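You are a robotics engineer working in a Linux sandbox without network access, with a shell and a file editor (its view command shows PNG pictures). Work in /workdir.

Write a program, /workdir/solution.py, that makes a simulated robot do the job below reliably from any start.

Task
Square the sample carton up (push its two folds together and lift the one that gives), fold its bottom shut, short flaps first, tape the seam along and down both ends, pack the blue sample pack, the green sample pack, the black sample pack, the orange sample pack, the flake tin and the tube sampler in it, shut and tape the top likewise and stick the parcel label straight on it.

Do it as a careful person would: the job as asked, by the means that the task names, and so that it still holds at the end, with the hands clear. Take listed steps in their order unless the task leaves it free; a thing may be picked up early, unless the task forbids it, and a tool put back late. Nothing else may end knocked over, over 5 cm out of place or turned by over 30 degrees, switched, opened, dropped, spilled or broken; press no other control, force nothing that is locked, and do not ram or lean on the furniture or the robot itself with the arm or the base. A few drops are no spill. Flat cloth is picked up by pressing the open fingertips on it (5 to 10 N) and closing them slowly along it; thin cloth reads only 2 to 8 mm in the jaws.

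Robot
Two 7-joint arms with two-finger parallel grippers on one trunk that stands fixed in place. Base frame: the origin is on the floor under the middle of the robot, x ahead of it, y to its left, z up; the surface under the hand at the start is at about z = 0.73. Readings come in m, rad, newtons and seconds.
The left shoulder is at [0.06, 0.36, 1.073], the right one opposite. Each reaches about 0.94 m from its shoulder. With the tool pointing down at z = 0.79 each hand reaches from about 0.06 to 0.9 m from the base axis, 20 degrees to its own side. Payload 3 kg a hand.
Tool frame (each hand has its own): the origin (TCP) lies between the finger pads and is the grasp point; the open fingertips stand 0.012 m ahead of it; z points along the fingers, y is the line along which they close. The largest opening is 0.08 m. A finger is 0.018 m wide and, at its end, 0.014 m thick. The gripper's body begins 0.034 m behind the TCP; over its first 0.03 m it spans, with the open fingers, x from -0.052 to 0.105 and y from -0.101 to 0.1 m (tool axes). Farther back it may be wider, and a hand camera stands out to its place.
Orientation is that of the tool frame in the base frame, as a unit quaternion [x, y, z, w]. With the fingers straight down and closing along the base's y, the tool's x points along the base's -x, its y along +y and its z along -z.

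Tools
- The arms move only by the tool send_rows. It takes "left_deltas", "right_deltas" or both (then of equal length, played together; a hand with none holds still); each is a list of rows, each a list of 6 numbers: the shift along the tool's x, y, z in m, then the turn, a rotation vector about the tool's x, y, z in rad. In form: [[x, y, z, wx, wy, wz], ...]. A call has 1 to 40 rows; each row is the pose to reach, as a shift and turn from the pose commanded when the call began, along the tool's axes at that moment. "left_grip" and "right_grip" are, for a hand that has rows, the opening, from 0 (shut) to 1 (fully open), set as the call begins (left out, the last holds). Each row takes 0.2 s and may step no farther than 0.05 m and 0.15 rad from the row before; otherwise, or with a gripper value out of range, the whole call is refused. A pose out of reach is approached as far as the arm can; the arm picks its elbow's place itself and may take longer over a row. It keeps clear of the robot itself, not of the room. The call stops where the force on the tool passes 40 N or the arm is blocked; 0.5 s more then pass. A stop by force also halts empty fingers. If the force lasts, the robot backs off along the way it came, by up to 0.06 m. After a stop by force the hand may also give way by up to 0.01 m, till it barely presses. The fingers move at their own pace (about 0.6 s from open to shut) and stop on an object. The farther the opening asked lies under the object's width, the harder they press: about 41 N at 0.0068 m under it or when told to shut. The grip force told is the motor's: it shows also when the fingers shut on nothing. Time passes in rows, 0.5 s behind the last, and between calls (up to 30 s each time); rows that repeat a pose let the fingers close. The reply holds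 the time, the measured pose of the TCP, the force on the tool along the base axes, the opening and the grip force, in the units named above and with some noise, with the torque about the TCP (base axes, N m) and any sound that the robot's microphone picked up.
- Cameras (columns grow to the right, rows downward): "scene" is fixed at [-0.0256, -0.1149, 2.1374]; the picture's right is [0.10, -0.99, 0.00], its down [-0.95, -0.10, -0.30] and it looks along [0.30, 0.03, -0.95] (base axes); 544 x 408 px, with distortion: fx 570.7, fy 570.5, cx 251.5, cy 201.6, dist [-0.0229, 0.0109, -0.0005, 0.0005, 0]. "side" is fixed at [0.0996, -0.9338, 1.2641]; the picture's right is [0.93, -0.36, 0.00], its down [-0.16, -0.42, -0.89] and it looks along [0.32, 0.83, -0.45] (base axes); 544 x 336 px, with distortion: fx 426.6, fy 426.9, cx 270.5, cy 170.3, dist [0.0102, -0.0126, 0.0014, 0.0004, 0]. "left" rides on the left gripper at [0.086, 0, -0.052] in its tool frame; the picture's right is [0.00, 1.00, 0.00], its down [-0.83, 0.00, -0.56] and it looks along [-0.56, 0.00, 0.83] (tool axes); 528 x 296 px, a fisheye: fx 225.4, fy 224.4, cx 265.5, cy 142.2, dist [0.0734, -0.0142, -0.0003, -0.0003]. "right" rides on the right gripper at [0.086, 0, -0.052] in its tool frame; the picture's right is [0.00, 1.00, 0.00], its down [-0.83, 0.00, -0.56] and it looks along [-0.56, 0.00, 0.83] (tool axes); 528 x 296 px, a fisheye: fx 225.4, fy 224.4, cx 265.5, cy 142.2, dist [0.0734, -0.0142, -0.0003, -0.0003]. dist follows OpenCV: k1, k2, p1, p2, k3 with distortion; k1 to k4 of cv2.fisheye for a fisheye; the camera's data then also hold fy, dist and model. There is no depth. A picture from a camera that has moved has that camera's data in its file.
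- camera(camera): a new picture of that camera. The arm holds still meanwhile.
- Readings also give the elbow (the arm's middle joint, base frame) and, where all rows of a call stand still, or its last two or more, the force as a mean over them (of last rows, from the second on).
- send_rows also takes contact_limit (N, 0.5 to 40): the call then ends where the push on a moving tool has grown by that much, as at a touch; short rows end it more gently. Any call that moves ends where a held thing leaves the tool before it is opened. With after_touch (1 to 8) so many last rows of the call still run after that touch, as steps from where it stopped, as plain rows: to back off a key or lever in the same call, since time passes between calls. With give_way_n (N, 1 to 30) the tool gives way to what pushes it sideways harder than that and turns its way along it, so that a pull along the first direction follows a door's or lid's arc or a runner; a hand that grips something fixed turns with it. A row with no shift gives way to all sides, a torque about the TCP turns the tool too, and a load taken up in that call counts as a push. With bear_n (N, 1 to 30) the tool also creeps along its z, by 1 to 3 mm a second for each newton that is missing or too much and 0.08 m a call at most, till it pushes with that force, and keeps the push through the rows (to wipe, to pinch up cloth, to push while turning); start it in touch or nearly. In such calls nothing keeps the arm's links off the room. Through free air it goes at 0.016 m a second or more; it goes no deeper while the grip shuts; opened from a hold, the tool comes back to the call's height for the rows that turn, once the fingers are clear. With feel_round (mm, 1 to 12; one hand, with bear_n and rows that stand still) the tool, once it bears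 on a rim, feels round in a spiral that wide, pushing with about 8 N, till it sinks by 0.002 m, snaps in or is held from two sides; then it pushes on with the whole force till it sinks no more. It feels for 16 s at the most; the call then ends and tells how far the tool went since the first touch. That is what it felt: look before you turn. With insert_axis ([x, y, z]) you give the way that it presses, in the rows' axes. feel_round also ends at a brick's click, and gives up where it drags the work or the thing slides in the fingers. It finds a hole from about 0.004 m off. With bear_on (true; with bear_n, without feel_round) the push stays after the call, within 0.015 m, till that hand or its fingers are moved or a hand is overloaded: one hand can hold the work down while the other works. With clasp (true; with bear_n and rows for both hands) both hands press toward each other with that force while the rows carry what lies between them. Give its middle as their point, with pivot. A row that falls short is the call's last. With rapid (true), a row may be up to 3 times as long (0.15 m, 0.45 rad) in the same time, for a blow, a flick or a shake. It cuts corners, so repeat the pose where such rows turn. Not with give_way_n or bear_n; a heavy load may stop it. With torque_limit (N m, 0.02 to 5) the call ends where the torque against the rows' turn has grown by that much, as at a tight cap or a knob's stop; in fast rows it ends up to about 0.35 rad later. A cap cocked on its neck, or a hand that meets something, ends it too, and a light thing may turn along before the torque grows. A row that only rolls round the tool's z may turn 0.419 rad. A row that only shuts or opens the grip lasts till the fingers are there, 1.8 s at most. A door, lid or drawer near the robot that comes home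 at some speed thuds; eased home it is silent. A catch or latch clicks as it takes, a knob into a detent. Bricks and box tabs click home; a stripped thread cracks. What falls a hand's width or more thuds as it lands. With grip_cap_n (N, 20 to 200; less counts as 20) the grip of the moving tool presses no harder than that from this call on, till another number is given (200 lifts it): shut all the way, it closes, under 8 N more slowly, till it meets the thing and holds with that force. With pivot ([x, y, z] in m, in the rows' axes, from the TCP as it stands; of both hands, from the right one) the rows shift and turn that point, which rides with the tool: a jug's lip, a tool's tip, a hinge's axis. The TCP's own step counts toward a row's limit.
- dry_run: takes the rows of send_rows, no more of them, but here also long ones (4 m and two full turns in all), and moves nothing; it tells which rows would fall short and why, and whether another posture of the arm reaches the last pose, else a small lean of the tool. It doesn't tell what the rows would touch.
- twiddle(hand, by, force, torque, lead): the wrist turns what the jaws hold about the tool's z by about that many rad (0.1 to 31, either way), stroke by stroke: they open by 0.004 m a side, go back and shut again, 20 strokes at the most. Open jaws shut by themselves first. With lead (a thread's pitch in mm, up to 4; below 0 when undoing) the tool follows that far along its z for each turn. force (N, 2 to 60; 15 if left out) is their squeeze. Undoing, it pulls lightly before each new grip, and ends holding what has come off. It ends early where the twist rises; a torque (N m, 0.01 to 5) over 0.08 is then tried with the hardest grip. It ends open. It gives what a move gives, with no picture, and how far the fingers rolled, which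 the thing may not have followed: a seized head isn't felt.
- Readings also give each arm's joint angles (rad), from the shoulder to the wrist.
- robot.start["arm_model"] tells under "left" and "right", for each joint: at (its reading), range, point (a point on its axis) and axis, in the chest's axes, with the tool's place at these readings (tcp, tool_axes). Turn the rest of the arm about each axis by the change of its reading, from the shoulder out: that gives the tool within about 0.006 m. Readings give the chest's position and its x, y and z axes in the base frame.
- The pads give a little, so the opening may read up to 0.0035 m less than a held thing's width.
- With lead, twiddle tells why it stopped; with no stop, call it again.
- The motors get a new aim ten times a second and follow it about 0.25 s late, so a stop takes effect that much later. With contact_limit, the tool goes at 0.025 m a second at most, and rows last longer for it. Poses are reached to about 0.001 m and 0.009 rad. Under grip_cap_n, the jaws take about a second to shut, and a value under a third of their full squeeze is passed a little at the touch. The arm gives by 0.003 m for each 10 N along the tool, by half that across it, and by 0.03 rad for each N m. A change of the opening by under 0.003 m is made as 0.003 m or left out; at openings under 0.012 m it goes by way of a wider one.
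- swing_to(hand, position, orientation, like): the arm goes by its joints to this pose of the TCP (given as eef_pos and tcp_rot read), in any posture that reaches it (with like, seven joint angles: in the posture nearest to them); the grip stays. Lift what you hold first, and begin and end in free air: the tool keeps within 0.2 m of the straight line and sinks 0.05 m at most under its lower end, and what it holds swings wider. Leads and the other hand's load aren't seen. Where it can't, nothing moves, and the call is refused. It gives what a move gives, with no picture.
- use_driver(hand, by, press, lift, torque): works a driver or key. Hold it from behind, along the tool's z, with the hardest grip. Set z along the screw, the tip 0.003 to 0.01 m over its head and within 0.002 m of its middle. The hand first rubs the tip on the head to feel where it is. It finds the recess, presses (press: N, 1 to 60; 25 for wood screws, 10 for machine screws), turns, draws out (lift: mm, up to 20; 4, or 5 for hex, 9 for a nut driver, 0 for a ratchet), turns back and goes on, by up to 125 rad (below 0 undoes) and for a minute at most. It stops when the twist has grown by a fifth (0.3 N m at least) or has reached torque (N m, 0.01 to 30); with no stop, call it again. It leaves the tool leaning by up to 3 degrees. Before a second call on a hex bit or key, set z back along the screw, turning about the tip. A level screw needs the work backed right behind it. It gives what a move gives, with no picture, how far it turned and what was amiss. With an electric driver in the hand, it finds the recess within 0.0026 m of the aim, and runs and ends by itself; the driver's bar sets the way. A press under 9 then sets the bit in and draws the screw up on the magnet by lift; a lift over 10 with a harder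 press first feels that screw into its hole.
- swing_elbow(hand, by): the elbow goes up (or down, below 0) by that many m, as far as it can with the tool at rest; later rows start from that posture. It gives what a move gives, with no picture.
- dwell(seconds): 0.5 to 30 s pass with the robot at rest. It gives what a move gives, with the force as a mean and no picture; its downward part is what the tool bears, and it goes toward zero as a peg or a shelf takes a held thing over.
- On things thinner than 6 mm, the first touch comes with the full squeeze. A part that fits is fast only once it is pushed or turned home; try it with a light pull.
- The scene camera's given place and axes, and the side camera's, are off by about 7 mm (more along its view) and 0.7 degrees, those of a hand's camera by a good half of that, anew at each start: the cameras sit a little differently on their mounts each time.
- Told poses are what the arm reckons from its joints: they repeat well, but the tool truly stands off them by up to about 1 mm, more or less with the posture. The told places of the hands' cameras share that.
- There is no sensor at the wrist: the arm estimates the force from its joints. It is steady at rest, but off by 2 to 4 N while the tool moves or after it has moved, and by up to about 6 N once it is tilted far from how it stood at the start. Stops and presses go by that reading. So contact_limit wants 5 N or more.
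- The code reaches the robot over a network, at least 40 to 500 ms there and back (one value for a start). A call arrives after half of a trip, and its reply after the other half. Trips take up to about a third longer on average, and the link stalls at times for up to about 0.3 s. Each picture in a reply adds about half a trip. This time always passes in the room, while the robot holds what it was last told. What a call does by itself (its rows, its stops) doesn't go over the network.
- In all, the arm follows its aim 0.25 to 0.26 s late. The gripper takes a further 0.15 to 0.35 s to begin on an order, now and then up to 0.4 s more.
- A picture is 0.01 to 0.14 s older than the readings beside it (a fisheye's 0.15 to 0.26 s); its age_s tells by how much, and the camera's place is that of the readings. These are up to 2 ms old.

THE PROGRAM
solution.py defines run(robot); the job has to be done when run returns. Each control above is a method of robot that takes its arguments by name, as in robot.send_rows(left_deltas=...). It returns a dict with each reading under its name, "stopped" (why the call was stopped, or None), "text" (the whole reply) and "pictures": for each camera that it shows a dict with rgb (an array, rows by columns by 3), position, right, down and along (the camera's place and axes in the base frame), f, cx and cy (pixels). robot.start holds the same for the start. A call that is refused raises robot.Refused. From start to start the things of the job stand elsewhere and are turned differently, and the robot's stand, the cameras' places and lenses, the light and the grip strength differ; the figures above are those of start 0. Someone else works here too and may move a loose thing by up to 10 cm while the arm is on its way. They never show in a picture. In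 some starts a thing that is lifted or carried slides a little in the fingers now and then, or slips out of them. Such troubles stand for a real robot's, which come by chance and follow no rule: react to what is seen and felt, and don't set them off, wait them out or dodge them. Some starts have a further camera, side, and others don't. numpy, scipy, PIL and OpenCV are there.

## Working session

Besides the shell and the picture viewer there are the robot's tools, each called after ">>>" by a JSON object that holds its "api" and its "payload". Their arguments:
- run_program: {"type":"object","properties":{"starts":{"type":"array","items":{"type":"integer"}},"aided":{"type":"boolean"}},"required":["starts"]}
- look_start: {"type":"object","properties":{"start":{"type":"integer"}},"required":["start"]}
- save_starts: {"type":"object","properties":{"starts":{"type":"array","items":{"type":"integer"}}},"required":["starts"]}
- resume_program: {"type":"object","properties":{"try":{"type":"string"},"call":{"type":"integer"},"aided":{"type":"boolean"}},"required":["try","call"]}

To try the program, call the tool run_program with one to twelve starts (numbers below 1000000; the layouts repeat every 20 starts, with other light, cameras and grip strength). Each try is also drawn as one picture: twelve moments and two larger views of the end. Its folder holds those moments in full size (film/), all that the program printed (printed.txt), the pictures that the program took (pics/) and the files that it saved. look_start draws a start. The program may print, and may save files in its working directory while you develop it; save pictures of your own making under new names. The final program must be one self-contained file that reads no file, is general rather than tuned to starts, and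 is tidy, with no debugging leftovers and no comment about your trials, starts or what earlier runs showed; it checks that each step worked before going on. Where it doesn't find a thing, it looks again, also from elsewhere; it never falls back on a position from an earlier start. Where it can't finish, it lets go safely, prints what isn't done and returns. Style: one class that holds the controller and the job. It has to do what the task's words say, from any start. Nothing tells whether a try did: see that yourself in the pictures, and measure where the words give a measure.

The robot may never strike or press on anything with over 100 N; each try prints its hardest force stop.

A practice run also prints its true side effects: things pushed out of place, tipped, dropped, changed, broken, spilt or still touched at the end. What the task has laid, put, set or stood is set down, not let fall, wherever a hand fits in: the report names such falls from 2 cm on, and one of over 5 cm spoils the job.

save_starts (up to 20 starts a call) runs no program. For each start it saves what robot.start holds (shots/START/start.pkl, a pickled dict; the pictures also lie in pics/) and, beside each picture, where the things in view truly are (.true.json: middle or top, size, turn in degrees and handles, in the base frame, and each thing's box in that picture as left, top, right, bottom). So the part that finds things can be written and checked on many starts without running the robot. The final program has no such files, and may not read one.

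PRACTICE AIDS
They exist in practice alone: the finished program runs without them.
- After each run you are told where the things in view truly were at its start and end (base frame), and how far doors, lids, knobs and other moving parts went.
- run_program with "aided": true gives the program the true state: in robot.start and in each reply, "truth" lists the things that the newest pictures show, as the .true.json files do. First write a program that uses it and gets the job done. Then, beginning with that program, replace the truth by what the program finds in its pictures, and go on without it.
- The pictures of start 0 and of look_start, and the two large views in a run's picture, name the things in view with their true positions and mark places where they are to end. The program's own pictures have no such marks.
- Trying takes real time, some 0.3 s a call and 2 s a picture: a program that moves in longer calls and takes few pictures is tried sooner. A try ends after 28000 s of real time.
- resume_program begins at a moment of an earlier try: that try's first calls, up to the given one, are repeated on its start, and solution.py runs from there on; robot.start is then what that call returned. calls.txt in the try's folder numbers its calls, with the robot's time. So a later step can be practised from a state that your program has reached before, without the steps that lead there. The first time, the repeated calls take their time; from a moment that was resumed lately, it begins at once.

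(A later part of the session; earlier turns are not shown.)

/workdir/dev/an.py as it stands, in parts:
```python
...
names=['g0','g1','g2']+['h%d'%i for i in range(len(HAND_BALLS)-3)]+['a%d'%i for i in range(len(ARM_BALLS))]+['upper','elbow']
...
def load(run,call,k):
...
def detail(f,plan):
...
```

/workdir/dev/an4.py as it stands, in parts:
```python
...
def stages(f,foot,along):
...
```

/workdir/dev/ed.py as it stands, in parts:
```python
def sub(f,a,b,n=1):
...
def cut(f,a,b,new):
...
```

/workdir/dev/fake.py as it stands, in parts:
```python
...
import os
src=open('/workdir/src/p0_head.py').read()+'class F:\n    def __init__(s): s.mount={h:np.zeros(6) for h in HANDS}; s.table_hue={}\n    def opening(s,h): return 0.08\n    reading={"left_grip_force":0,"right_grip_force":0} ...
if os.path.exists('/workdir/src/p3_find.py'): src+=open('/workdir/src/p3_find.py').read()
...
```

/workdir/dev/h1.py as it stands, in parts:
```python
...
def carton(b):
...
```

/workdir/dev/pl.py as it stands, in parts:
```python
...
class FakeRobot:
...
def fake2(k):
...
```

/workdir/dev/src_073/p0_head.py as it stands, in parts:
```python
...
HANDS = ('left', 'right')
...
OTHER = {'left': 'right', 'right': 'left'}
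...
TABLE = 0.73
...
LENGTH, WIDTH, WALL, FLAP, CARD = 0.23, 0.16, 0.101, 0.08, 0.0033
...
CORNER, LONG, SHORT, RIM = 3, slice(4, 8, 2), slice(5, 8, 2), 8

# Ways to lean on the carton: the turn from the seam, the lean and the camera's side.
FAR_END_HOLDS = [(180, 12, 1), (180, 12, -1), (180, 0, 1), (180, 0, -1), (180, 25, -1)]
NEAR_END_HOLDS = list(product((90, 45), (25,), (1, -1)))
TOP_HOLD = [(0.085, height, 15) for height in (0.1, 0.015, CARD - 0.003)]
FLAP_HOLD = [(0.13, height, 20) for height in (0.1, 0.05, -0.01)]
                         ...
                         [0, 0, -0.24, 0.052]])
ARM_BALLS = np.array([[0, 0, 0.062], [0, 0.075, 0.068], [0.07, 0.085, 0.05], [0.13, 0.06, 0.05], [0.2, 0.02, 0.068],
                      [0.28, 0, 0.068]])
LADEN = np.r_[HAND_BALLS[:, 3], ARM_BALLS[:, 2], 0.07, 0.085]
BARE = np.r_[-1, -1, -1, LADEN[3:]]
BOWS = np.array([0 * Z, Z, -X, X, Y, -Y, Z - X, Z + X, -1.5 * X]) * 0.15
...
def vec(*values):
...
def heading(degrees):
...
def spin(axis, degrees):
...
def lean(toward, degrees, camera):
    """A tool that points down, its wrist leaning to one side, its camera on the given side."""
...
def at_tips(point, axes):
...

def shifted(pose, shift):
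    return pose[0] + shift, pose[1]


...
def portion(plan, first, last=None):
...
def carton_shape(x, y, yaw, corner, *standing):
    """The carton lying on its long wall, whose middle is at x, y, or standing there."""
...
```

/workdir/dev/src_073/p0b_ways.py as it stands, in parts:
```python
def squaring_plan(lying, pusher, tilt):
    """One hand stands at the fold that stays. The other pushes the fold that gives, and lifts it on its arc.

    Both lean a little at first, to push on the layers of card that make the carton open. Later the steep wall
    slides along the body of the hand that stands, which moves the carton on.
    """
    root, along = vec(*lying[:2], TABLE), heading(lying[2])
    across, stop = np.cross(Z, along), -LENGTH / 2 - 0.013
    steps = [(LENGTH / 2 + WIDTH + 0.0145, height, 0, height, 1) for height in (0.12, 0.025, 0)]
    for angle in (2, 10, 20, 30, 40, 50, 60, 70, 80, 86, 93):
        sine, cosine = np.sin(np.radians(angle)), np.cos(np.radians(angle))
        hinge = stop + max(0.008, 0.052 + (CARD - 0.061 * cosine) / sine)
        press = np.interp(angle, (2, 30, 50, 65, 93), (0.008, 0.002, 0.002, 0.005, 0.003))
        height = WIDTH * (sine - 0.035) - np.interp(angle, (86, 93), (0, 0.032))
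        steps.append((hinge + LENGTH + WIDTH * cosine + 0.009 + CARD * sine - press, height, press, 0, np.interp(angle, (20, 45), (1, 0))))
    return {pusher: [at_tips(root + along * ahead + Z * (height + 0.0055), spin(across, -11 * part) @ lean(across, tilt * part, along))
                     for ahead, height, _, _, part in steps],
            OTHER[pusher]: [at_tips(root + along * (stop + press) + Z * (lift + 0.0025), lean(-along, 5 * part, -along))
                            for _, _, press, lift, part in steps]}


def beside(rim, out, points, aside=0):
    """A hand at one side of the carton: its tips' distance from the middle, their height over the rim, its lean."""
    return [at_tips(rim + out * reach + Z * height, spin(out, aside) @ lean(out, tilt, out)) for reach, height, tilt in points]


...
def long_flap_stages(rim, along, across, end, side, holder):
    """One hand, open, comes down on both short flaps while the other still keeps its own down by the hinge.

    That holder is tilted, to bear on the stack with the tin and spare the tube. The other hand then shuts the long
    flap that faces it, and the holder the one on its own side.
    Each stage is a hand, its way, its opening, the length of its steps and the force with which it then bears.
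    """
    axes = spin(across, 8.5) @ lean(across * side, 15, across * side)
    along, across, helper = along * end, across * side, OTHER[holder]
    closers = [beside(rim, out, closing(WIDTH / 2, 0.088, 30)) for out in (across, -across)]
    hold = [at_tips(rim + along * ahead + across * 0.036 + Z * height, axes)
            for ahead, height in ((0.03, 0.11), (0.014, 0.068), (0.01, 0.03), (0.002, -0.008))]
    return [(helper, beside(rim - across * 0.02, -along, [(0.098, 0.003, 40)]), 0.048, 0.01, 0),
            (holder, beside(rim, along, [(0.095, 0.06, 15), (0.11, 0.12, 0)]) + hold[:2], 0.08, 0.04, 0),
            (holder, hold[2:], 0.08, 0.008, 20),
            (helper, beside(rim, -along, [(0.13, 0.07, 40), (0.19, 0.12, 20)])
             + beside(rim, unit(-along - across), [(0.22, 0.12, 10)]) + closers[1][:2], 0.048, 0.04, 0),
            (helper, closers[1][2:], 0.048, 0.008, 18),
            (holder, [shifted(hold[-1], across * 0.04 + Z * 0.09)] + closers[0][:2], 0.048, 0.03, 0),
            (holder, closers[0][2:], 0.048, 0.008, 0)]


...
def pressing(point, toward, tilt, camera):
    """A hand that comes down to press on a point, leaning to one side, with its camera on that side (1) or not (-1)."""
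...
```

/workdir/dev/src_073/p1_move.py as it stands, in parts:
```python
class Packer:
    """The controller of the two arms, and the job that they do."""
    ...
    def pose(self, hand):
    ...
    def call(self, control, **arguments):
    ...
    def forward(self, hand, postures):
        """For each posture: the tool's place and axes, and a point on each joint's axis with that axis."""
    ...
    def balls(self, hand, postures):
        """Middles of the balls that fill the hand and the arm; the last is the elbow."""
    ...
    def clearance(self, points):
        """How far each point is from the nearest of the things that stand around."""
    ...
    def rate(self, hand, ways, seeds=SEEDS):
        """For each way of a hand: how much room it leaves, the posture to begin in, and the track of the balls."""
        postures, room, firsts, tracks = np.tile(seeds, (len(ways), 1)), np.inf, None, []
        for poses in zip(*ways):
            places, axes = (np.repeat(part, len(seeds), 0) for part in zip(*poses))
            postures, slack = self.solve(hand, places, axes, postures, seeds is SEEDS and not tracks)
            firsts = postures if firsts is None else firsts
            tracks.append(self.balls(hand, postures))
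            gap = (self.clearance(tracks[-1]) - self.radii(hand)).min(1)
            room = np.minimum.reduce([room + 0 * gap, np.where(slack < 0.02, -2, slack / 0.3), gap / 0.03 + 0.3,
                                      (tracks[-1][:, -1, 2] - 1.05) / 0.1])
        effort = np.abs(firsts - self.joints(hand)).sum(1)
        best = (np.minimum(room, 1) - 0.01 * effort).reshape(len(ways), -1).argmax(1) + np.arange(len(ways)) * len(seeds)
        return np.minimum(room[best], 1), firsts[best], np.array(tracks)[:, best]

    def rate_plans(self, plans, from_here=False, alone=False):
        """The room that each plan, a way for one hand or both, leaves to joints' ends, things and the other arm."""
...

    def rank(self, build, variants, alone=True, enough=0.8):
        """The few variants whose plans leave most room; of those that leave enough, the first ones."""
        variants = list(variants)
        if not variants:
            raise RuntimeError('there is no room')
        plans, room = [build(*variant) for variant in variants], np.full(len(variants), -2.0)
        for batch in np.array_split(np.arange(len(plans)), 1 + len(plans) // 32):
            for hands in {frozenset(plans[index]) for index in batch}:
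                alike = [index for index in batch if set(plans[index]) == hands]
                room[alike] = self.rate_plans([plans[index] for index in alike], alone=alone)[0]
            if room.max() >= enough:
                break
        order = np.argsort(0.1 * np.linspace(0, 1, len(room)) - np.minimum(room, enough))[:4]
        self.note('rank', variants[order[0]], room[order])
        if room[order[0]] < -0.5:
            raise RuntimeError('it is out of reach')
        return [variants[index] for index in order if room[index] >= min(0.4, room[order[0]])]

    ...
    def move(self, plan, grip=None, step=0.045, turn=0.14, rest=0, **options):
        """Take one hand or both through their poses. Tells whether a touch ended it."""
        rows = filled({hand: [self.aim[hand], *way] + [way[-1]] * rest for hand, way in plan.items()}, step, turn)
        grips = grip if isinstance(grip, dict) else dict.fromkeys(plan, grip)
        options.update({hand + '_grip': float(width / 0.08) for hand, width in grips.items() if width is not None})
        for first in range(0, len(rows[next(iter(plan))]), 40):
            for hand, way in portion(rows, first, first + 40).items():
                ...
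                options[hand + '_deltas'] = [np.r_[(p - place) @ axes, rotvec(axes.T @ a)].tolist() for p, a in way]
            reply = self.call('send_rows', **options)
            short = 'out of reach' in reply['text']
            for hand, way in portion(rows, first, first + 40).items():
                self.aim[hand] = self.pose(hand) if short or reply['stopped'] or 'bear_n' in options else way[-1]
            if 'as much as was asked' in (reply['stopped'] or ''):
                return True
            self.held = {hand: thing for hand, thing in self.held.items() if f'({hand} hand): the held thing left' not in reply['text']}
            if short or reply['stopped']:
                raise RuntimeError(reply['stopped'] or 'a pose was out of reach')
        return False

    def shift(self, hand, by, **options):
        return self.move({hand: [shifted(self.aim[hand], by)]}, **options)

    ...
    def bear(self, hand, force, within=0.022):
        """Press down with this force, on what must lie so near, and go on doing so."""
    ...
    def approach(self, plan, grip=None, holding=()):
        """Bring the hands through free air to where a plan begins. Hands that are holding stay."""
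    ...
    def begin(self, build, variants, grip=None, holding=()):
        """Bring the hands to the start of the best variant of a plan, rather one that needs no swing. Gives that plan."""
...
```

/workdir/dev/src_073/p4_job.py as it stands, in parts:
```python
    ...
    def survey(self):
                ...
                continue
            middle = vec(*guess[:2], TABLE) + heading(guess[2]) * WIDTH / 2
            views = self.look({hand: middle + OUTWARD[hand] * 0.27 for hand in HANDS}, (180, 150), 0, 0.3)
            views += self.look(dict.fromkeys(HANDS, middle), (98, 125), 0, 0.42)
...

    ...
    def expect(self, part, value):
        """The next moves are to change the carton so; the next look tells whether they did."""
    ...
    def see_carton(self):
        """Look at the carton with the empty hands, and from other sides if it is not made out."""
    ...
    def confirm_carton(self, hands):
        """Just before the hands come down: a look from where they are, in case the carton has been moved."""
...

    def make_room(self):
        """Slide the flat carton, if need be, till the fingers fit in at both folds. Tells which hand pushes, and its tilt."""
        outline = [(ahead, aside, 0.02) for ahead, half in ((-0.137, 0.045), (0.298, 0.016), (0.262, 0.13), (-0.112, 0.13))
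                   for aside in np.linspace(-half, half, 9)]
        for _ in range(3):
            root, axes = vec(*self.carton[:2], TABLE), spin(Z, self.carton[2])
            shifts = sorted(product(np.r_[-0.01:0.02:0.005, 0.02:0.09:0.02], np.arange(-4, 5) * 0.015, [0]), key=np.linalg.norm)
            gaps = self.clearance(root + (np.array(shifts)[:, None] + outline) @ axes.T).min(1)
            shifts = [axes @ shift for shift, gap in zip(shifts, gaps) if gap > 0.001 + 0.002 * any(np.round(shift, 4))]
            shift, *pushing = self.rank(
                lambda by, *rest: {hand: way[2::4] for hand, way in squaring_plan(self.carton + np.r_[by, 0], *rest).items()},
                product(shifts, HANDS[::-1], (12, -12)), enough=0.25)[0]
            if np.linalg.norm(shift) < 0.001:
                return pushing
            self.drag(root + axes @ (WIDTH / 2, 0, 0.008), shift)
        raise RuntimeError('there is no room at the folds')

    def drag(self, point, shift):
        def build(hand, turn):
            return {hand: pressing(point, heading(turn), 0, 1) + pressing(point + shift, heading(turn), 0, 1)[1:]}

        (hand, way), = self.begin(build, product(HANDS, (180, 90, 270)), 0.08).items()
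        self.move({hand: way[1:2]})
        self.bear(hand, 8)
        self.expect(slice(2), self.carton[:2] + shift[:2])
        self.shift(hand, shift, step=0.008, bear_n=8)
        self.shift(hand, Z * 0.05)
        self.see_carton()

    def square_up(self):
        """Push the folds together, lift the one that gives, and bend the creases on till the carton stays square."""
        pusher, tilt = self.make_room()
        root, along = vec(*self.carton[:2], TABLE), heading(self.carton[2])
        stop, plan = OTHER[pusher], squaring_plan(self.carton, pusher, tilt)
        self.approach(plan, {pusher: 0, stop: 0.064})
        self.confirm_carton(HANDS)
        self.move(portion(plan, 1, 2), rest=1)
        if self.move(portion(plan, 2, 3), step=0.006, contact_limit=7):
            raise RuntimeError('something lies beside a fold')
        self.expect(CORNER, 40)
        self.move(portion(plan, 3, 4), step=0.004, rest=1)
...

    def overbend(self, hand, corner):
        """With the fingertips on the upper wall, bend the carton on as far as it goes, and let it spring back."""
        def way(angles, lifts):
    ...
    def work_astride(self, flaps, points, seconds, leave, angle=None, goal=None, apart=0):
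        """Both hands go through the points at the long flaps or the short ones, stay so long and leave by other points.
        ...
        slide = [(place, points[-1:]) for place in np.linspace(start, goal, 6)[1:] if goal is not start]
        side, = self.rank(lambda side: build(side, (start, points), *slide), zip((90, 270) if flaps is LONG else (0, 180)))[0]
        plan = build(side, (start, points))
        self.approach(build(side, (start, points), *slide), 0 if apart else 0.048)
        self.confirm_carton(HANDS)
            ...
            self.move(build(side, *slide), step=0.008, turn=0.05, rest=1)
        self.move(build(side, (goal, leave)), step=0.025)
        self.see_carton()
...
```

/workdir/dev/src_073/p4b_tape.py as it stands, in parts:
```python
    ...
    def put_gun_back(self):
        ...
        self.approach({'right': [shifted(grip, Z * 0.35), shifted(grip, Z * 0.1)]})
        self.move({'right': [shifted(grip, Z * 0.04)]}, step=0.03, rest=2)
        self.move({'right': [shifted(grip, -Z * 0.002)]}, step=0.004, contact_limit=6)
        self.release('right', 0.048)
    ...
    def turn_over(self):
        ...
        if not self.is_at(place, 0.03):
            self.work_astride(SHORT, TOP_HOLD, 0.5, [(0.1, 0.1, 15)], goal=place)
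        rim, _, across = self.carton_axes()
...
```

```bash
cd /workdir; python3 - <<'E'
exec(open('/workdir/dev/ed.py').read())
# squaring plan with its later poses
cut('p0b_ways.py','def squaring_plan','def beside','''def slid(lying, ahead, aside, turn):
    """The flat carton when its middle is shifted along its own axes, and it is turned about that."""
    shift = spin(Z, lying[2]) @ (WIDTH / 2 + ahead, aside, 0) - heading(lying[2] + turn) * WIDTH / 2
    return lying + (*shift[:2], turn, 0)


def squaring_plan(lying, pusher, tilt):
    """One hand stands at the fold that stays. The other pushes the fold that gives, and lifts it on its arc.

    Both lean a little at first, to push on the layers of card that make the carton open. Later the steep wall
    slides along the body of the hand that stands, which moves the carton on. In the last two poses
    that hand takes over on the upper wall.
    """
    root, along = vec(*lying[:2], TABLE), heading(lying[2])
    across, stop = np.cross(Z, along), -LENGTH / 2 - 0.013
    steps = [(LENGTH / 2 + WIDTH + 0.0145, height, 0, height, 1) for height in (0.12, 0.025, 0)]
    for angle in (2, 10, 20, 30, 40, 50, 60, 70, 80, 86, 93):
        sine, cosine = np.sin(np.radians(angle)), np.cos(np.radians(angle))
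        hinge = stop + max(0.008, 0.052 + (CARD - 0.061 * cosine) / sine)
        press = np.interp(angle, (2, 30, 50, 65, 93), (0.008, 0.002, 0.002, 0.005, 0.003))
        height = WIDTH * (sine - 0.035) - np.interp(angle, (86, 93), (0, 0.032))
        steps.append((hinge + LENGTH + WIDTH * cosine + 0.009 + CARD * sine - press, height, press, 0, np.interp(angle, (20, 45), (1, 0))))
    pushing = [at_tips(root + along * ahead + Z * (height + 0.0055), spin(across, -11 * part) @ lean(across, tilt * part, along))
               for ahead, height, _, _, part in steps]
    standing = [at_tips(root + along * (stop + press) + Z * (lift + 0.0025), lean(-along, 5 * part, -along))
                for _, _, press, lift, part in steps]
    top = at_tips(root + along * (steps[-1][0] - 0.125) + Z * (WIDTH + 2 * CARD), standing[-1][1])
    return {pusher: pushing + [pushing[-1], shifted(pushing[-1], Z * 0.12 + along * 0.06)],
            OTHER[pusher]: standing + [top, shifted(top, -along * 0.09 - Z * 0.045)]}


''')
sub('p0_head.py','''# Ways to lean on''','''# Ways to slide the flat carton, the shortest first; where the fingers go at its folds, and its outline.
SLIDES = sorted(product(np.r_[-0.01:0.02:0.005, 0.02:0.09:0.02], np.arange(-4, 5) * 0.015, range(-30, 31, 10)),
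                key=lambda slide: np.linalg.norm(np.multiply(slide, (1, 1, 0.002))))
FINGER_ROOM = np.r_[np.linspace((-0.137, -0.045, 0), (-0.137, 0.045, 0), 9), np.linspace((0.298, -0.016, 0), (0.298, 0.016, 0), 4)]
FLAT_ROOM = np.array([*FINGER_ROOM, *product(np.linspace(-0.112, 0.262, 20), np.linspace(-0.13, 0.13, 9), [0])])

# Ways to lean on''')
cut('p4_job.py','    def make_room','    def overbend','''    def make_room(self):
        """Slide the flat carton, if need be, till the hands fit in at both folds. Tells which hand pushes, and its tilt."""
        def gap(lying, points):
            return self.clearance(vec(*lying[:2], TABLE + 0.02) + points @ spin(Z, -lying[2])).min()

        def best(places, enough, least):
            return self.rank(lambda *variant: {hand: way[2::4] + way[13::2] for hand, way in squaring_plan(*variant).items()},
                             product(places, HANDS[::-1], (12, -12)), enough=enough, least=least)[0]

        for least in (0.2, 0.2, 0, -0.3):
            if gap(self.carton, FINGER_ROOM) > 0.001:
                with suppress(RuntimeError):
                    return best([self.carton], 0.25, least)[1:]
            places = [slid(self.carton, *slide) for slide in SLIDES]
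            self.drag(best([place for place in places if gap(place, FLAT_ROOM) > 0.003], 0.5, -0.5)[0])
        raise RuntimeError('there is no room at the folds')

    def drag(self, goal):
        """Press on the middle of the flat carton and slide it to the goal."""
        def build(hand, turn):
            start, end = (pressing(carton_shape(*place)[[0, 6], 0].mean(0), heading(place[2] + turn), 0, 1) for place in (self.carton, goal))
            return {hand: start + end[1:]}

        (hand, way), = self.begin(build, product(HANDS, (90, 270, 0, 180)), 0.08).items()
        self.confirm_carton([hand])
        self.move({hand: way[1:2]})
        self.bear(hand, 8)
        self.expect(slice(3), goal[:3])
        self.move({hand: [shifted(way[2], Z * (self.aim[hand][0] - way[1][0]))]}, step=0.006, turn=0.04, rest=1, bear_n=8)
        self.shift(hand, Z * 0.05)
        self.see_carton()

    def square_up(self):
        """Push the folds together, lift the one that gives, and bend the creases on till the carton stays square."""
        pusher, tilt = self.make_room()
        stop, along, plan = OTHER[pusher], heading(self.carton[2]), squaring_plan(self.carton, pusher, tilt)
        self.approach(plan, {pusher: 0, stop: 0.064})
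        self.confirm_carton(HANDS)
        self.move(portion(plan, 1, 2), rest=1)
        if self.move(portion(plan, 2, 3), step=0.006, contact_limit=7):
            raise RuntimeError('something lies beside a fold')
        self.expect(CORNER, 40)
        self.move(portion(plan, 3, 4), step=0.004, rest=1)
        self.move(portion(plan, 4, -2), step=0.008)
        self.bear(pusher, 24)
        top = plan[stop][-2]
        self.move({stop: [shifted(self.aim[stop], Z * 0.02 - along * 0.008), shifted(top, Z * 0.03 - along * 0.19), shifted(top, Z * 0.03)]})
        self.move({stop: [shifted(top, Z * 0.003)]}, step=0.01)
        self.bear(stop, 22)
        self.move({pusher: [shifted(self.aim[pusher], Z * 0.01 + along * 0.01), plan[pusher][-1]]})
        self.carton[:2] = (top[0] + along * 0.014)[:2]
        self.overbend(stop, 99)

''')
sub('p4_job.py','for hand in HANDS}, (180, 150), 0, 0.3)','for hand in HANDS}, (180, 150, 120, 90), 0, 0.3)')
sub('p1_move.py','def rank(self, build, variants, alone=True, enough=0.8):','def rank(self, build, variants, alone=True, enough=0.8, least=-0.5):')
sub('p1_move.py','if room[order[0]] < -0.5:','if room[order[0]] < least:')
# helper path
sub('p0b_ways.py',"[(0.098, 0.003, 40)]), 0.048, 0.01, 0)","[(0.085, 0.014, 35), (0.098, 0.009, 40), (0.098, 0.005, 40)]), 0.048, 0.006, 0)")
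sub('p4b_tape.py',"""        self.move({'right': [shifted(grip, Z * 0.04)]}, step=0.03, rest=2)
        self.move({'right': [shifted(grip, -Z * 0.002)]}, step=0.004, contact_limit=6)""","""        self.move({'right': [shifted(grip, Z * 0.05), shifted(grip, Z * 0.03)]}, step=0.03, rest=2)
        self.move({'right': [shifted(grip, -Z * 0.002)]}, step=0.0016, contact_limit=6)""")
E
cat > /tmp/t.py <<'E'
exec(open('/workdir/dev/an.py').read())
def recs(run):
    F=open('/workdir/runs/%s/ik.pkl'%run,'rb')
    while True:
        try: yield pickle.load(F)
        except EOFError: return
f=load('074_start9',9,9)
q=sorted((r[4][3],r[0]) for r in recs('074_start9')); print(q[:8])
f=load('074_start4',9,4)
last={}
for i,(h,q0,aim,rows,q1) in enumerate(recs('074_start4')):
    last[h]=q0
    p=f.forward(h,q0[None])[0][0]
    if h=='left' and abs(p[0]-0.348)<0.005 and abs(p[1]+0.19)<0.005:
        l,r=f.balls('left',q0[None])[0],f.balls('right',last1['right'][None])[0]
        g=np.linalg.norm(l[:,None]-r[None],axis=2)-BARE-BARE[:,None]; a,b=np.unravel_index(g.argmin(),g.shape); print(i,p,names[a],names[b],g.min(),q0,last1['right'])
    last1=dict(globals().get('last1',{}),**{h:q1})
E
python3 /tmp/t.py; grep -h "out of reach," runs/074_start9/log.txt | sed 's/.*approached as far//' | head
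```

```text
[(np.float64(0.412), 'left'), (np.float64(0.49), 'left'), (np.float64(0.763), 'right'), (np.float64(0.771), 'right'), (np.float64(0.846), 'right'), (np.float64(0.929), 'right'), (np.float64(0.962), 'left'), (np.float64(0.984), 'left')]
34 [ 0.348 -0.191  0.902] h16 elbow 0.022201106371783914 [ 0.707  0.463  0.407  1.937 -0.253  0.787  1.295] [ 0.127  0.764  0.171  1.843 -0.173  0.616 -2.782]
36 [ 0.35  -0.19   0.933] h16 a4 0.006798181596202872 [ 0.693  0.412  0.422  1.922 -0.22   0.852  1.269] [ 0.089  0.583  0.216  1.894 -0.164  0.716 -2.784]
37 [ 0.35  -0.19   1.045] h16 a5 -0.00013717310165910906 [ 0.668  0.269  0.457  1.815 -0.133  1.087  1.211] [ 0.089  0.583  0.216  1.894 -0.164  0.716 -2.784]
 as the arm can: row 5 (row 5: the arm is stretched; short by 0.009 m and 0.0 rad)
 as the arm can: row 2 (row 2: the arm is stretched; short by 0.012 m and 0.0 rad)
 as the arm can: row 1 (row 1: the arm is stretched; short by 0.019 m and 0.0 rad)
```

```bash
cd /workdir; grep -v "picture<\|elbow" runs/074_start4/log.txt | sed -e "s/ o0\.0[0-9]*//g" -e 's/  */ /g' | cut -c1-250 | sed -n '101,175p' | grep -v "park<\|^rank"
```

```text
#66 122s approach<square_up l p[ 0.2336 -0.1919 0.8673] F[ 0.5 -0.4 -0.6] r p[ 0.6508 -0.1802 0.8643] F[ 1.1 -0.8 0.7] 
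carton [ 0.516 -0.1815 -178.3566 21.7977] 0.602
#69 124s square_up l p[ 0.2331 -0.1917 0.7717] F[ 0.2 -0.3 -1. ] r p[ 0.6515 -0.1801 0.7691] F[ 0.4 -0.8 0.6] 
 T lw=20 rw=20 c=[0.518,-0.182,0.732],-178.0,0 in=[0.516,-0.137,0.813]
#70 125s square_up l p[ 0.2329 -0.1922 0.7479] F[0.5 0.7 0.2] r p[ 0.6515 -0.1802 0.7443] F[-0.1 0. 2.7] 
 T lw=12 rw=12 c=[0.522,-0.179,0.733],-178.0,0 in=[0.52,-0.134,0.814]
#71 127s square_up l p[ 0.2402 -0.1927 0.7482] F[-22.9 0.5 5.3] r p[ 0.6518 -0.181 0.7488] F[21.6 0.6 -0.5] 
 T lw=13 rw=13 c=[0.527,-0.179,0.734],-177.0,1 in=[0.523,-0.135,0.816]
#72 135s square_up l p[ 0.355 -0.1874 0.8702] F[-9. -1.3 -0.5] r p[ 0.65 -0.1805 0.7463] F[8. 0.2 3.1] 
 T lw=92 rw=92 c=[0.475,-0.177,0.733],-179.0,1 in=[0.475,-0.132,0.815]
#73 138s bear<square_up l p[ 0.3572 -0.189 0.8584] F[-11.4 5.8 25. ] r p[ 0.6507 -0.1805 0.746 ] F[13.1 -0.4 -1.3] 
 T lw=96 rw=96 c=[0.473,-0.178,0.732],-179.0,0 in=[0.472,-0.133,0.814]
#74 140s square_up l p[ 0.3625 -0.1894 0.8478] F[ 0.9 2.1 23.4] r p[ 0.5459 -0.1844 0.9387] F[ 0.8 -0.2 0.9] right hand out of reach, approached as far as the arm can: row 9 (row 9: the arm would meet the other arm; short by 0.026 m and 0.0 rad)
 T lw=99 rw=99 c=[0.474,-0.177,0.732],-179.0,0 in=[0.474,-0.132,0.813]
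TROUBLE squaring the carton up a pose was out of reach
#75 142s back_off<back_off l p[ 0.36 -0.1885 0.8498] F[-1.2 -3.2 4.4] left hand out of reach, approached as far as the arm can: row 2 (row 2: the arm would meet the other arm; short by 0.01 m and 0.0 rad)
 T lw=98 rw=98
#76 144s back_off<back_off r p[ 0.5459 -0.1843 1.0178] F[ 0. -0.5 -0.7] 
 T lB=2 lw=41 c=[0.513,-0.047,0.732],149.0,0 in=[0.536,-0.009,0.813]
#80 152s glide<rise<park r p[ 0.5468 -0.1849 1.0793] F[ 0.4 -0.8 -0.8] 
#83 161s glide<begin<look l p[ 0.3948 -0.0753 1.0456] F[-0.7 -0.6 0. ] r p[ 0.3973 -0.2951 1.0479] F[ 1.1 -0.9 0.4] 
 T rw=41
carton [ 0.5195 -0.1805 -182.7091 45.2331] 0.063 [ 0.5165 -0.0504 -211.1158 41.3532] 0.861
carton [ 0.5111 -0.1983 -183.0006 37.1402] 0.048 [ 0.5165 -0.0504 -211.1051 41.314 ] 0.861
NOT WORKED squaring the carton up
#86 165s glide<begin<drag l p[ 0.4478 -0.0103 0.8499] F[-0.4 -0.2 0. ] 
 T lw=39 rw=39 c=[0.514,-0.048,0.732],148.0,0 in=[0.538,-0.01,0.813]
#87 166s drag<make_room<square_up l p[ 0.4488 -0.0101 0.769 ] F[-3.5 -1. 24.2] 
 T bB=-9 lw=2 rB=9 rw=2 c=[0.526,-0.066,0.739],144.0,3 in=[0.555,-0.034,0.821]
#88 169s bear<drag<make_room l p[ 0.4487 -0.009 0.7711] F[-0.7 -3.1 8.5] 
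 T bB=-6 rB=6 c=[0.526,-0.065,0.74],144.0,4 in=[0.556,-0.033,0.822]
#89 172s drag<make_room<square_up l p[ 0.3584 -0.0069 0.7711] F[ 2.3 -0.5 7.7] 
 T c=[0.435,-0.063,0.74],144.0,4 in=[0.464,-0.032,0.823]
#90 173s drag<make_room<square_up l p[ 0.3564 -0.0053 0.8181] F[-0.4 -1.2 -1. ] 
 T bB=-1 lw=18 rB=2 rw=18 c=[0.433,-0.06,0.733],144.0,1 in=[0.458,-0.026,0.815]
#91 176s glide<begin<look l p[0.3074 0.0968 1.0448] F[-0.5 -0.7 -0.7] r p[ 0.3101 -0.1259 1.0492] F[-0.1 -2. -0.2] 
 T lT=-1
 T fT=1
carton [ 0.4372 -0.0623 -216.0609 18.4967] 0.844
carton [ 0.5055 -0.0282 -208.3435 45.0907] 0.066 [ 0.4379 -0.0656 -214.9124 42.854 ] 0.389
#95 181s glide<begin<drag l p[ 0.3734 -0.0148 0.8502] F[ 0.2 -0.2 0.5] 
 T fB=-2 lB=1
#96 182s drag<make_room<square_up l p[ 0.3736 -0.0166 0.7678] F[-0.8 0.5 23.8] 
 T bB=-8 fB=0 lw=2 rB=8 c=[0.438,-0.066,0.739],144.0,3 in=[0.468,-0.033,0.821]
#97 185s bear<drag<make_room l p[ 0.3736 -0.0157 0.7699] F[-1. -1. 8.3] 
 T bB=-6 rB=6 c=[0.438,-0.065,0.74],144.0,4 in=[0.467,-0.034,0.822]
#98 187s drag<make_room<square_up l p[ 0.3444 -0.0312 0.7696] F[2.2 0.9 7.4] 
 T fT=2 c=[0.409,-0.081,0.74],144.0,4 in=[0.437,-0.05,0.823]
#99 188s drag<make_room<square_up l p[ 0.3429 -0.0296 0.8169] F[-1.7 -0.6 -0.4] heard: thud, thud
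 T bB=-1 fT=1 lw=17 rB=2 c=[0.406,-0.079,0.733],144.0,1 in=[0.432,-0.044,0.815]
#100 191s glide<begin<look l p[0.345 0.0973 1.0172] F[-0.7 -1.1 0.2] r p[ 0.3462 -0.1598 1.0207] F[-0.9 -0.2 1.5] 
carton [ 0.4108 -0.0807 -216.386 17.6916] 0.78
carton [ 0.4108 -0.0807 -216.3624 17.7073] 0.783
#103 195s glide<rise<park l p[0.3451 0.0972 1.0794] F[-0.5 -0.5 -1. ] 
#105 199s glide<rise<swing r p[ 0.346 -0.1599 1.0805] F[ 1.8 -0.6 0.5] 
#106 203s swing<approach<square_up r p[ 0.1787 -0.0124 1.0801] F[ 0.2 -1. -0.5] 
#107 208s swing<approach<square_up l p[ 0.5148 -0.058 1.0796] F[-0.2 -0.7 -0.6] 
#108 210s approach<square_up l p[ 0.5142 -0.157 0.8641] F[-0.5 -0.2 -0.6] r p[0.1782 0.088 0.8676] F[-0.7 -0.9 0.4] 
 T rw=17
carton [ 0.402 -0.0785 -217.1774 18.9127] 0.528 [ 0.402 -0.0785 -217.1287 18.8879] 0.528
#111 212s square_up l p[ 0.5139 -0.1559 0.7692] F[-1. -1.7 -0.7] r p[0.178 0.0886 0.7726] F[ 0.6 -0.4 1. ] 
#112 213s square_up l p[ 0.514 -0.1566 0.7503] F[-0.3 -1. 0.3] r p[0.1775 0.089 0.7573] F[-0.4 0.1 1.8] right hand out of reach, approached as far as the arm can: row 4 (row 4: the arm would meet the robot's body; short by 0.004 m and 0.0 rad)
 T lw=11 rT=1 rw=11 c=[0.409,-0.082,0.737],143.0,3 in=[0.433,-0.05,0.821]
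```

```bash
cd /workdir; grep -l "meet the other arm" runs/*/log.txt runs/*/printed.txt 2>/dev/null | tr '\n' ' '; cat > /tmp/t.py <<'E'
exec(open('/workdir/dev/an.py').read())
import glob
def recs(run):
    F=open('/workdir/runs/%s/ik.pkl'%run,'rb')
    while True:
        try: yield pickle.load(F)
        except EOFError: return
for run,k in [('074_start4',4),('074_start9',9),('073_start6',6),('060_start6',6),('063_start6',6)]:
    f=Packer(FakeRobot(k)); R=list(recs(run)); out=[]
    for i in range(len(R)-1):
        if R[i][0]=='left' and R[i+1][0]=='right' and len(R[i][3])==len(R[i+1][3]): pairs=[(R[i][4],R[i+1][4])]
        else:
            # other hand static: its next 'before' equals its last 'after'
            h=R[i][0]; nxt=[r for r in R[i+1:] if r[0]!=h][:1]; prv=[r for r in R[:i] if r[0]!=h][-1:]
            if not(nxt and prv) or abs(nxt[0][1]-prv[0][4]).max()>0.15 or (h=='right' and R[i-1][0]=='left' and len(R[i][3])==len(R[i-1][3])): continue
            pairs=[(R[i][4],prv[0][4]) if h=='left' else (prv[0][4],R[i][4])]
        for ql,qr in pairs:
            l,r=f.balls('left',ql[None])[0],f.balls('right',qr[None])[0]
            g=np.linalg.norm(l[:,None]-r[None],axis=2)-BARE-BARE[:,None]; a,b=np.unravel_index(g.argmin(),g.shape)
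            if g.min()<0.03: out.append('%d:%s-%s %.0f'%(i,names[a],names[b],g.min()*1000))
    print(run,out)
E
python3 /tmp/t.py
```

```text
runs/048_start6/log.txt runs/074_start4/log.txt runs/015_start6/printed.txt 074_start4 ['15:h16-h12 27', '34:h16-a4 7', '48:h16-a4 18', '50:h16-a4 20', '51:h16-a1 -18']
074_start9 ['17:a1-a1 -8', '18:a1-a1 -26', '19:a1-a1 13', '21:a1-a1 7', '22:a1-a1 29', '31:a1-a1 26', '39:a1-a1 27', '43:a2-h16 27', '47:a1-a1 27', '61:a1-a1 24', '81:h14-h0 27', '111:a3-h11 28', '132:a1-a1 25', '134:a1-a1 20', '234:a1-a1 -1', '250:a1-a1 15', '266:a1-a1 6', '267:a1-a1 0', '269:a1-a1 5', '270:a1-a1 3', '272:a1-a1 18', '275:a1-a1 26', '295:h14-h0 26', '342:h14-a1 -1', '343:h12-a1 6', '344:h12-a1 11', '345:h12-a1 -1', '346:h0-a1 9', '347:h0-a1 13', '348:h0-a1 4', '349:h0-a1 18', '350:h0-a1 20', '351:h0-a1 14']
073_start6 ['18:h6-h0 10', '19:h6-h7 8', '22:h12-h12 28', '27:a1-a1 -2', '35:a1-a1 20', '78:a1-a1 12', '96:a1-a1 9', '98:h14-a1 -4', '99:h12-a1 14', '100:h12-a1 20', '101:h12-a1 3', '102:h0-a1 29', '104:h0-a1 17', '107:h0-a1 26', '108:a1-a1 26']Traceback (most recent call last):
  File "/tmp/t.py", line 9, in <module>
    f=Packer(FakeRobot(k)); R=list(recs(run)); out=[]
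                              ~~~~^^^^^^^^^^^
  File "/tmp/t.py", line 4, in recs
    F=open('/workdir/runs/%s/ik.pkl'%run,'rb')
FileNotFoundError: [Errno 2] No such file or directory: '/workdir/runs/060_start6/ik.pkl'
```

```bash
cd /workdir; python3 - <<'E'
exec(open('/workdir/dev/ed.py').read())
sub('p0_head.py','''[0, 0.075, 0.068], [0.07, 0.085, 0.05], [0.13, 0.06, 0.05], [0.2, 0.02, 0.068],
                      [0.28, 0, 0.068]])''','''[0, 0.075, 0.06], [0.07, 0.085, 0.05], [0.13, 0.06, 0.055], [0.2, 0.02, 0.085],
                      [0.28, 0, 0.085]])''')
sub('p0_head.py','0.07, 0.085]\nBARE','0.07, 0.095]\nBARE')
sub('p1_move.py','(tracks[-1][:, -1, 2] - 1.05) / 0.1])','(tracks[-1][:, -1, 2] - 1.05) / 0.1, (postures[:, 3] - 0.65) / 0.3])')
cut('p1_move.py',"            reply = self.call('send_rows', **options)","    def shift",'''            reply = self.call('send_rows', **options)
            stopped, short, missed = reply['stopped'] or '', 'out of reach' in reply['text'], 0
            for hand, way in portion(rows, first, first + 40).items():
                self.aim[hand] = self.pose(hand) if short or stopped or 'bear_n' in options else way[-1]
                missed = max(missed, np.linalg.norm(self.aim[hand][0] - way[-1][0]))
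            if 'contact_limit' in options and 'the force on the tool' in stopped:
                return True
            self.held = {hand: thing for hand, thing in self.held.items() if f'({hand} hand): the held thing left' not in reply['text']}
            if stopped or short and missed > 0.01:
                raise RuntimeError(stopped or 'a pose was out of reach')
        return False

''')
sub('p4_job.py','''        side, = self.rank(lambda side: build(side, (start, points), *slide), zip((90, 270) if flaps is LONG else (0, 180)))[0]
        plan = build(side, (start, points))
        self.approach(build(side, (start, points), *slide), 0 if apart else 0.048)''','''        stages = (start, points), *slide, (goal, leave)
        side, = self.rank(lambda side: build(side, *stages), zip((90, 270) if flaps is LONG else (0, 180)))[0]
        plan = build(side, stages[0])
        self.approach(build(side, *stages), 0 if apart else 0.048)''')
sub('p4_job.py','self.move(build(side, (goal, leave)), step=0.025)','self.move(build(side, stages[-1]), step=0.025)')
sub('p4b_tape.py',"self.work_astride(SHORT, TOP_HOLD, 0.5, [(0.1, 0.1, 15)], goal=place)","self.work_astride(SHORT, TOP_HOLD, 0.5, TOP_HOLD[:1], goal=place)")
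sub('p0_head.py',"for height in (0.1, 0.015, CARD - 0.003)]","for height in (0.08, 0.015, CARD - 0.003)]")
E
cat > /tmp/t.py <<'E'
exec(open('/workdir/dev/an.py').read())
for k in (4,0,2,3,5,6,8,9,12,13,15,17,18):
    f=fake2(k); print('==',k,f.carton); t=time.time()
    def drag(goal): print('   DRAG',goal); f.carton=goal
    f.drag=drag
    try:
        r=f.make_room(); print(r,'%.0fs'%(time.time()-t))
        if k in(4,6): detail(f,{h:w[2::4]+w[13::2] for h,w in squaring_plan(f.carton,*r).items()})
    except RuntimeError as e: print(e)
E
python3 /tmp/t.py
```

```text
== 4 [  0.516  -0.125 178.      2.   ]
rank (array([  0.516,  -0.125, 178.   ,   2.   ]), 'right', 12) [-2.526 -2.526 -2.551 -2.551]
rank (array([  0.448,  -0.038, 208.   ,   2.   ]), 'right', -12) [-0.485 -0.531 -0.554 -0.577]
   DRAG [  0.448  -0.038 208.      2.   ]
rank (array([  0.448,  -0.038, 208.   ,   2.   ]), 'right', -12) [-0.485 -1.817 -1.817 -2.   ]
rank (array([  0.444,  -0.04 , 208.   ,   2.   ]), 'right', -12) [-0.451 -0.451 -0.455 -0.485]
   DRAG [  0.444  -0.04  208.      2.   ]
rank (array([  0.444,  -0.04 , 208.   ,   2.   ]), 'right', -12) [-0.451 -1.816 -1.816 -2.   ]
rank (array([  0.444,  -0.04 , 208.   ,   2.   ]), 'right', -12) [-0.451 -0.451 -0.455 -0.485]
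   DRAG [  0.444  -0.04  208.      2.   ]
rank (array([  0.444,  -0.04 , 208.   ,   2.   ]), 'right', -12) [-0.451 -1.816 -1.816 -2.   ]
rank (array([  0.444,  -0.04 , 208.   ,   2.   ]), 'right', -12) [-0.451 -0.451 -0.455 -0.485]
   DRAG [  0.444  -0.04  208.      2.   ]
there is no room at the folds
== 0 [  0.381   0.001 -91.      2.   ]
rank (array([  0.368,  -0.019, -71.   ,   2.   ]), 'right', 12) [0.553 0.48  0.575 0.258]
   DRAG [  0.368  -0.019 -71.      2.   ]
rank (array([  0.368,  -0.019, -71.   ,   2.   ]), 'right', 12) [ 0.553 -0.453 -2.257 -2.25 ]
('right', 12) 1s
== 2 [  0.38   0.   -90.     2.  ]
rank (array([  0.35 ,  -0.005, -90.   ,   2.   ]), 'right', -12) [0.226 0.214 0.114 0.103]
   DRAG [  0.35   -0.005 -90.      2.   ]
rank (array([  0.35 ,  -0.005, -90.   ,   2.   ]), 'right', -12) [ 0.226 -0.453 -2.217 -2.273]
('right', -12) 1s
== 3 [  0.492   0.034 -91.      2.   ]
rank (array([  0.477,   0.039, -91.   ,   2.   ]), 'right', -12) [0.523 0.583 0.569 0.637]
   DRAG [  0.477   0.039 -91.      2.   ]
rank (array([  0.477,   0.039, -91.   ,   2.   ]), 'right', -12) [ 0.523 -0.269 -3.588 -4.092]
('right', -12) 1s
== 5 [  0.396  -0.05  -84.      2.   ]
rank (array([  0.382,  -0.053, -74.   ,   2.   ]), 'right', 12) [0.584 0.575 0.577 0.473]
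   DRAG [  0.382  -0.053 -74.      2.   ]
rank (array([  0.382,  -0.053, -74.   ,   2.   ]), 'right', 12) [ 0.584  0.133 -2.429 -2.903]
('right', 12) 1s
== 6 [  0.462  -0.043 -86.      2.   ]
rank (array([  0.462,  -0.043, -86.   ,   2.   ]), 'right', 12) [ 0.247  0.443 -3.108 -3.608]
('right', 12) 0s
   right 0.43 0.61/h14 0.50/h077 0.42/h13158 0.44/h13147 0.44/h13147 0.47/h0252
   left 0.59 0.60/h69 0.61/h610 0.64/h612 1.00/h13204 0.64/h612 0.74/h13141
   ['0:a1-a1 231', '1:a1-a1 211', '2:a2-a1 173', '3:a1-a1 -8', '4:a2-a1 141', '5:a1-a1 132']
== 8 [  0.394  -0.003 -78.      2.   ]
rank (array([  0.394,  -0.003, -78.   ,   2.   ]), 'right', 12) [ 0.458 -0.437 -2.271 -2.411]
('right', 12) 0s
== 9 [  0.627   0.044 -91.      2.   ]
rank (array([  0.627,   0.044, -91.   ,   2.   ]), 'right', -12) [ 0.12  -0.507 -3.626 -3.978]
rank (array([  0.582,   0.045, -91.   ,   2.   ]), 'right', -12) [0.553 0.559 0.547 0.467]
   DRAG [  0.582   0.045 -91.      2.   ]
rank (array([  0.582,   0.045, -91.   ,   2.   ]), 'right', -12) [ 0.553 -0.115 -3.39  -3.623]
('right', -12) 2s
== 12 [   0.507    0.053 -103.       2.   ]
rank (array([   0.507,    0.053, -103.   ,    2.   ]), 'right', -12) [ 0.525 -0.271 -3.509 -3.569]
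('right', -12) 0s
== 13 [  0.479   0.118 -85.      2.   ]
rank (array([  0.479,   0.118, -85.   ,   2.   ]), 'right', 12) [ 0.576  0.576 -3.622 -4.085]
('right', 12) 0s
== 15 [  0.494   0.11  -89.      2.   ]
rank (array([  0.508,   0.099, -99.   ,   2.   ]), 'right', -12) [0.581 0.518 0.585 0.605]
   DRAG [  0.508   0.099 -99.      2.   ]
rank (array([  0.508,   0.099, -99.   ,   2.   ]), 'right', -12) [ 0.581 -0.453 -3.69  -3.726]
('right', -12) 1s
== 17 [  0.611   0.047 -71.      2.   ]
rank (array([  0.58,   0.04, -81.  ,   2.  ]), 'right', -12) [0.501 0.514 0.488 0.377]
   DRAG [  0.58   0.04 -81.     2.  ]
rank (array([  0.58,   0.04, -81.  ,   2.  ]), 'right', -12) [ 0.501 -0.23  -3.123 -3.409]
('right', -12) 3s
== 18 [  0.58   0.1  -90.     2.  ]
rank (array([  0.58,   0.1 , -90.  ,   2.  ]), 'right', -12) [ 0.524 -0.096 -3.585 -3.971]
('right', -12) 0s
```

```bash
cd /workdir; sed -i 's/\[0, 0.075, 0.06\]/[0, 0.075, 0.052]/' src/p0_head.py; cat > /tmp/t.py <<'E'
exec(open('/workdir/dev/an.py').read())
f=load('074_start4',9,4); f.note=lambda *a:0
def gap(lying, points): return f.clearance(vec(*lying[:2], TABLE + 0.02) + points @ spin(Z, -lying[2])).min()
ch=lambda *v:{h:w[2::4]+w[13::2] for h,w in squaring_plan(*v).items()}
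print(f.carton)
for turn in (-40,-30,-20,-10,0,10,20,30,40):
    pl=[slid(f.carton,a,b,turn) for a in np.arange(-0.02,0.1,0.02) for b in np.arange(-0.09,0.05,0.015)]
    pl=[p for p in pl if gap(p,FLAT_ROOM)>0.003]
    for pusher in HANDS:
        if not pl: continue
        V=[(p,pusher,t) for p in pl for t in (12,-12)]
        r=f.rate_plans([ch(*v) for v in V],alone=True)[0]; v=V[r.argmax()]; print(turn,len(pl),v,r.max().round(2))
        if r.max()>-1.9: detail(f,ch(*v))
E
python3 /tmp/t.py
```

```text
[   0.521   -0.127 -182.017    2.   ]
-30 1 (array([   0.511,   -0.122, -212.017,    2.   ]), 'left', -12) -1.21
   left 0.7 0.42/h612 0.42/h688 0.54/h6177 0.65/h6168 0.65/h6168 0.53/h6264
   right 0.71 1.03/h012 1.02/h016 0.99/h021 0.62/h6177 1.00/h019 0.77/h13112
   ['0:h16-a2 170', '1:h16-a2 141', '2:h14-a2 93', '3:h16-a1 -51', '4:h14-a2 60', '5:h14-a2 53']
-30 1 (array([   0.511,   -0.122, -212.017,    2.   ]), 'right', 12) -2.0
-20 12 (array([   0.438,   -0.077, -202.017,    2.   ]), 'left', -12) -1.36
   left 0.83 0.35/h632 0.25/h689 0.35/h6167 0.44/h6152 0.44/h6152 0.36/h6259
   right 1.0 0.92/h1334 0.89/h1338 0.86/h1345 0.49/h6208 0.87/h1344 0.64/h6137
   ['0:h16-a2 172', '1:h16-a2 142', '2:h14-a2 95', '3:h16-a1 -56', '4:h14-a2 63', '5:h14-a2 53']
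-20 12 (array([   0.517,   -0.094, -202.017,    2.   ]), 'right', -12) -1.78
   right 0.92 0.59/h619 0.49/h689 0.43/h6175 0.46/h6163 0.46/h6163 0.47/h6264
   left 0.43 0.47/h011 0.53/h1311 0.59/h139 0.93/h13181 0.58/h139 0.87/h1385
   ['0:elbow-h16 8', '1:a5-h16 -23', '2:a5-h16 -32', '3:a1-h16 -68', '4:a4-h15 -55', '5:a4-h16 -52']
-10 28 (array([   0.443,   -0.048, -192.017,    2.   ]), 'left', -12) -1.84
   left 0.88 0.40/h632 0.26/h6102 0.35/h6168 0.43/h6149 0.43/h6149 0.38/h6262
   right 0.92 1.03/h1319 1.02/h1324 0.98/h1332 0.55/h0198 0.99/h1331 0.74/h13148
   ['0:h16-a2 162', '1:h16-a2 133', '2:h14-a2 86', '3:h16-a1 -70', '4:h14-a2 53', '5:h14-a2 41']
-10 28 (array([   0.44 ,   -0.108, -192.017,    2.   ]), 'right', 12) -2.38
0 35 (array([   0.521,   -0.127, -182.017,    2.   ]), 'left', -12) -2.2
0 35 (array([   0.441,   -0.124, -182.017,    2.   ]), 'right', -12) -1.69
   right 0.08 0.16/h632 0.04/h6115 0.02/h6196 0.09/h6174 0.09/h6174 0.09/h0284
   left 0.76 0.73/h1314 0.75/h1319 0.78/h1328 0.99/h6172 0.77/h1326 1.14/h6125
   ['0:a3-h16 134', '1:a4-h16 103', '2:a2-h12 78', '3:a1-h16 -66', '4:a2-h14 44', '5:a2-h14 40']
10 34 (array([   0.5  ,   -0.113, -172.017,    2.   ]), 'left', -12) -1.71
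   left 1.0 0.66/h632 0.72/h6115 0.82/h0176 0.88/h0145 0.88/h0145 0.78/h0268
   right -0.43 0.80/h13-22 0.81/h13-22 0.82/h13-21 0.55/h6168 0.82/h13-22 0.83/h1394
   ['0:a4-elbow 127', '1:h16-a4 67', '2:h16-a5 7', '3:h16-a1 -66', '4:h16-a4 -25', '5:h16-a4 -42']
10 34 (array([   0.461,   -0.096, -172.017,    2.   ]), 'right', 12) -1.24
   right 0.08 0.04/h032 0.04/h0115 0.12/h0192 0.19/h0169 0.19/h0169 0.14/h0275
   left 0.35 0.79/h131 0.81/h137 0.83/h1315 0.97/h6173 0.83/h1314 1.17/h13130
   ['0:a2-a4 158', '1:a2-h16 138', '2:a2-h14 89', '3:a1-h16 -52', '4:a2-h14 55', '5:a2-h14 53']
20 31 (array([   0.519,   -0.04 , -162.017,    2.   ]), 'left', -12) -1.54
   left 1.0 0.59/h632 0.66/h6115 0.74/h0180 0.79/h0157 0.79/h0157 0.68/h0267
   right -0.43 0.79/h13-22 0.81/h13-22 0.84/h13-22 0.73/h13183 0.84/h13-22 0.87/h1388
   ['0:a4-elbow 105', '1:h16-a4 48', '2:h16-a5 -13', '3:h16-a1 -61', '4:h16-a4 -38', '5:h16-a4 -48']
20 31 (array([   0.458,   -0.068, -162.017,    2.   ]), 'right', -12) -0.8
   right 0.07 0.10/h632 0.02/h6115 0.08/h0190 0.16/h0163 0.16/h0163 0.11/h0272
   left 0.81 0.89/h1315 0.91/h1321 0.92/h1328 0.89/h6184 0.92/h1327 1.04/h13140
   ['0:a2-h16 152', '1:a2-h16 132', '2:a2-h14 99', '3:a1-h16 -39', '4:a2-h14 64', '5:a2-h14 64']
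30 21 (array([   0.474,   -0.026, -152.017,    2.   ]), 'left', -12) -1.78
   left 1.0 0.57/h632 0.70/h6115 0.57/h0180 0.67/h0161 0.67/h0161 0.46/h0267
   right 0.94 0.76/h1319 0.77/h1324 0.79/h031 0.63/h0203 0.83/h1330 0.81/h13139
   ['0:a4-elbow 86', '1:h16-a4 50', '2:h16-a5 -14', '3:h16-a0 -69', '4:h16-a4 -37', '5:h16-a4 -54']
30 21 (array([   0.453,   -0.04 , -152.017,    2.   ]), 'right', -12) -0.38
   right 0.13 0.08/h632 0.04/h6115 0.12/h0182 0.21/h0160 0.21/h0160 0.13/h0270
   left 1.0 0.99/h1337 1.00/h040 1.00/h043 0.83/h6198 1.00/h042 0.92/h0151
   ['0:a2-h16 159', '1:a2-h16 137', '2:a2-h14 105', '3:a1-h16 -26', '4:a2-h14 69', '5:a2-h14 73']
40 8 (array([   0.425,   -0.042, -142.017,    2.   ]), 'left', -12) -2.04
40 8 (array([   0.485,   -0.045, -142.017,    2.   ]), 'right', 12) 0.16
   right 0.16 0.05/h015 0.05/h084 0.15/h0153 0.24/h0134 0.24/h0134 0.16/h0246
   left 1.0 0.97/h1329 0.97/h1334 0.98/h038 0.94/h6202 0.98/h037 0.99/h13141
   ['0:a1-h16 204', '1:a2-h16 177', '2:a1-h12 129', '3:a1-h16 -7', '4:a1-h12 95', '5:a1-h12 94']
```

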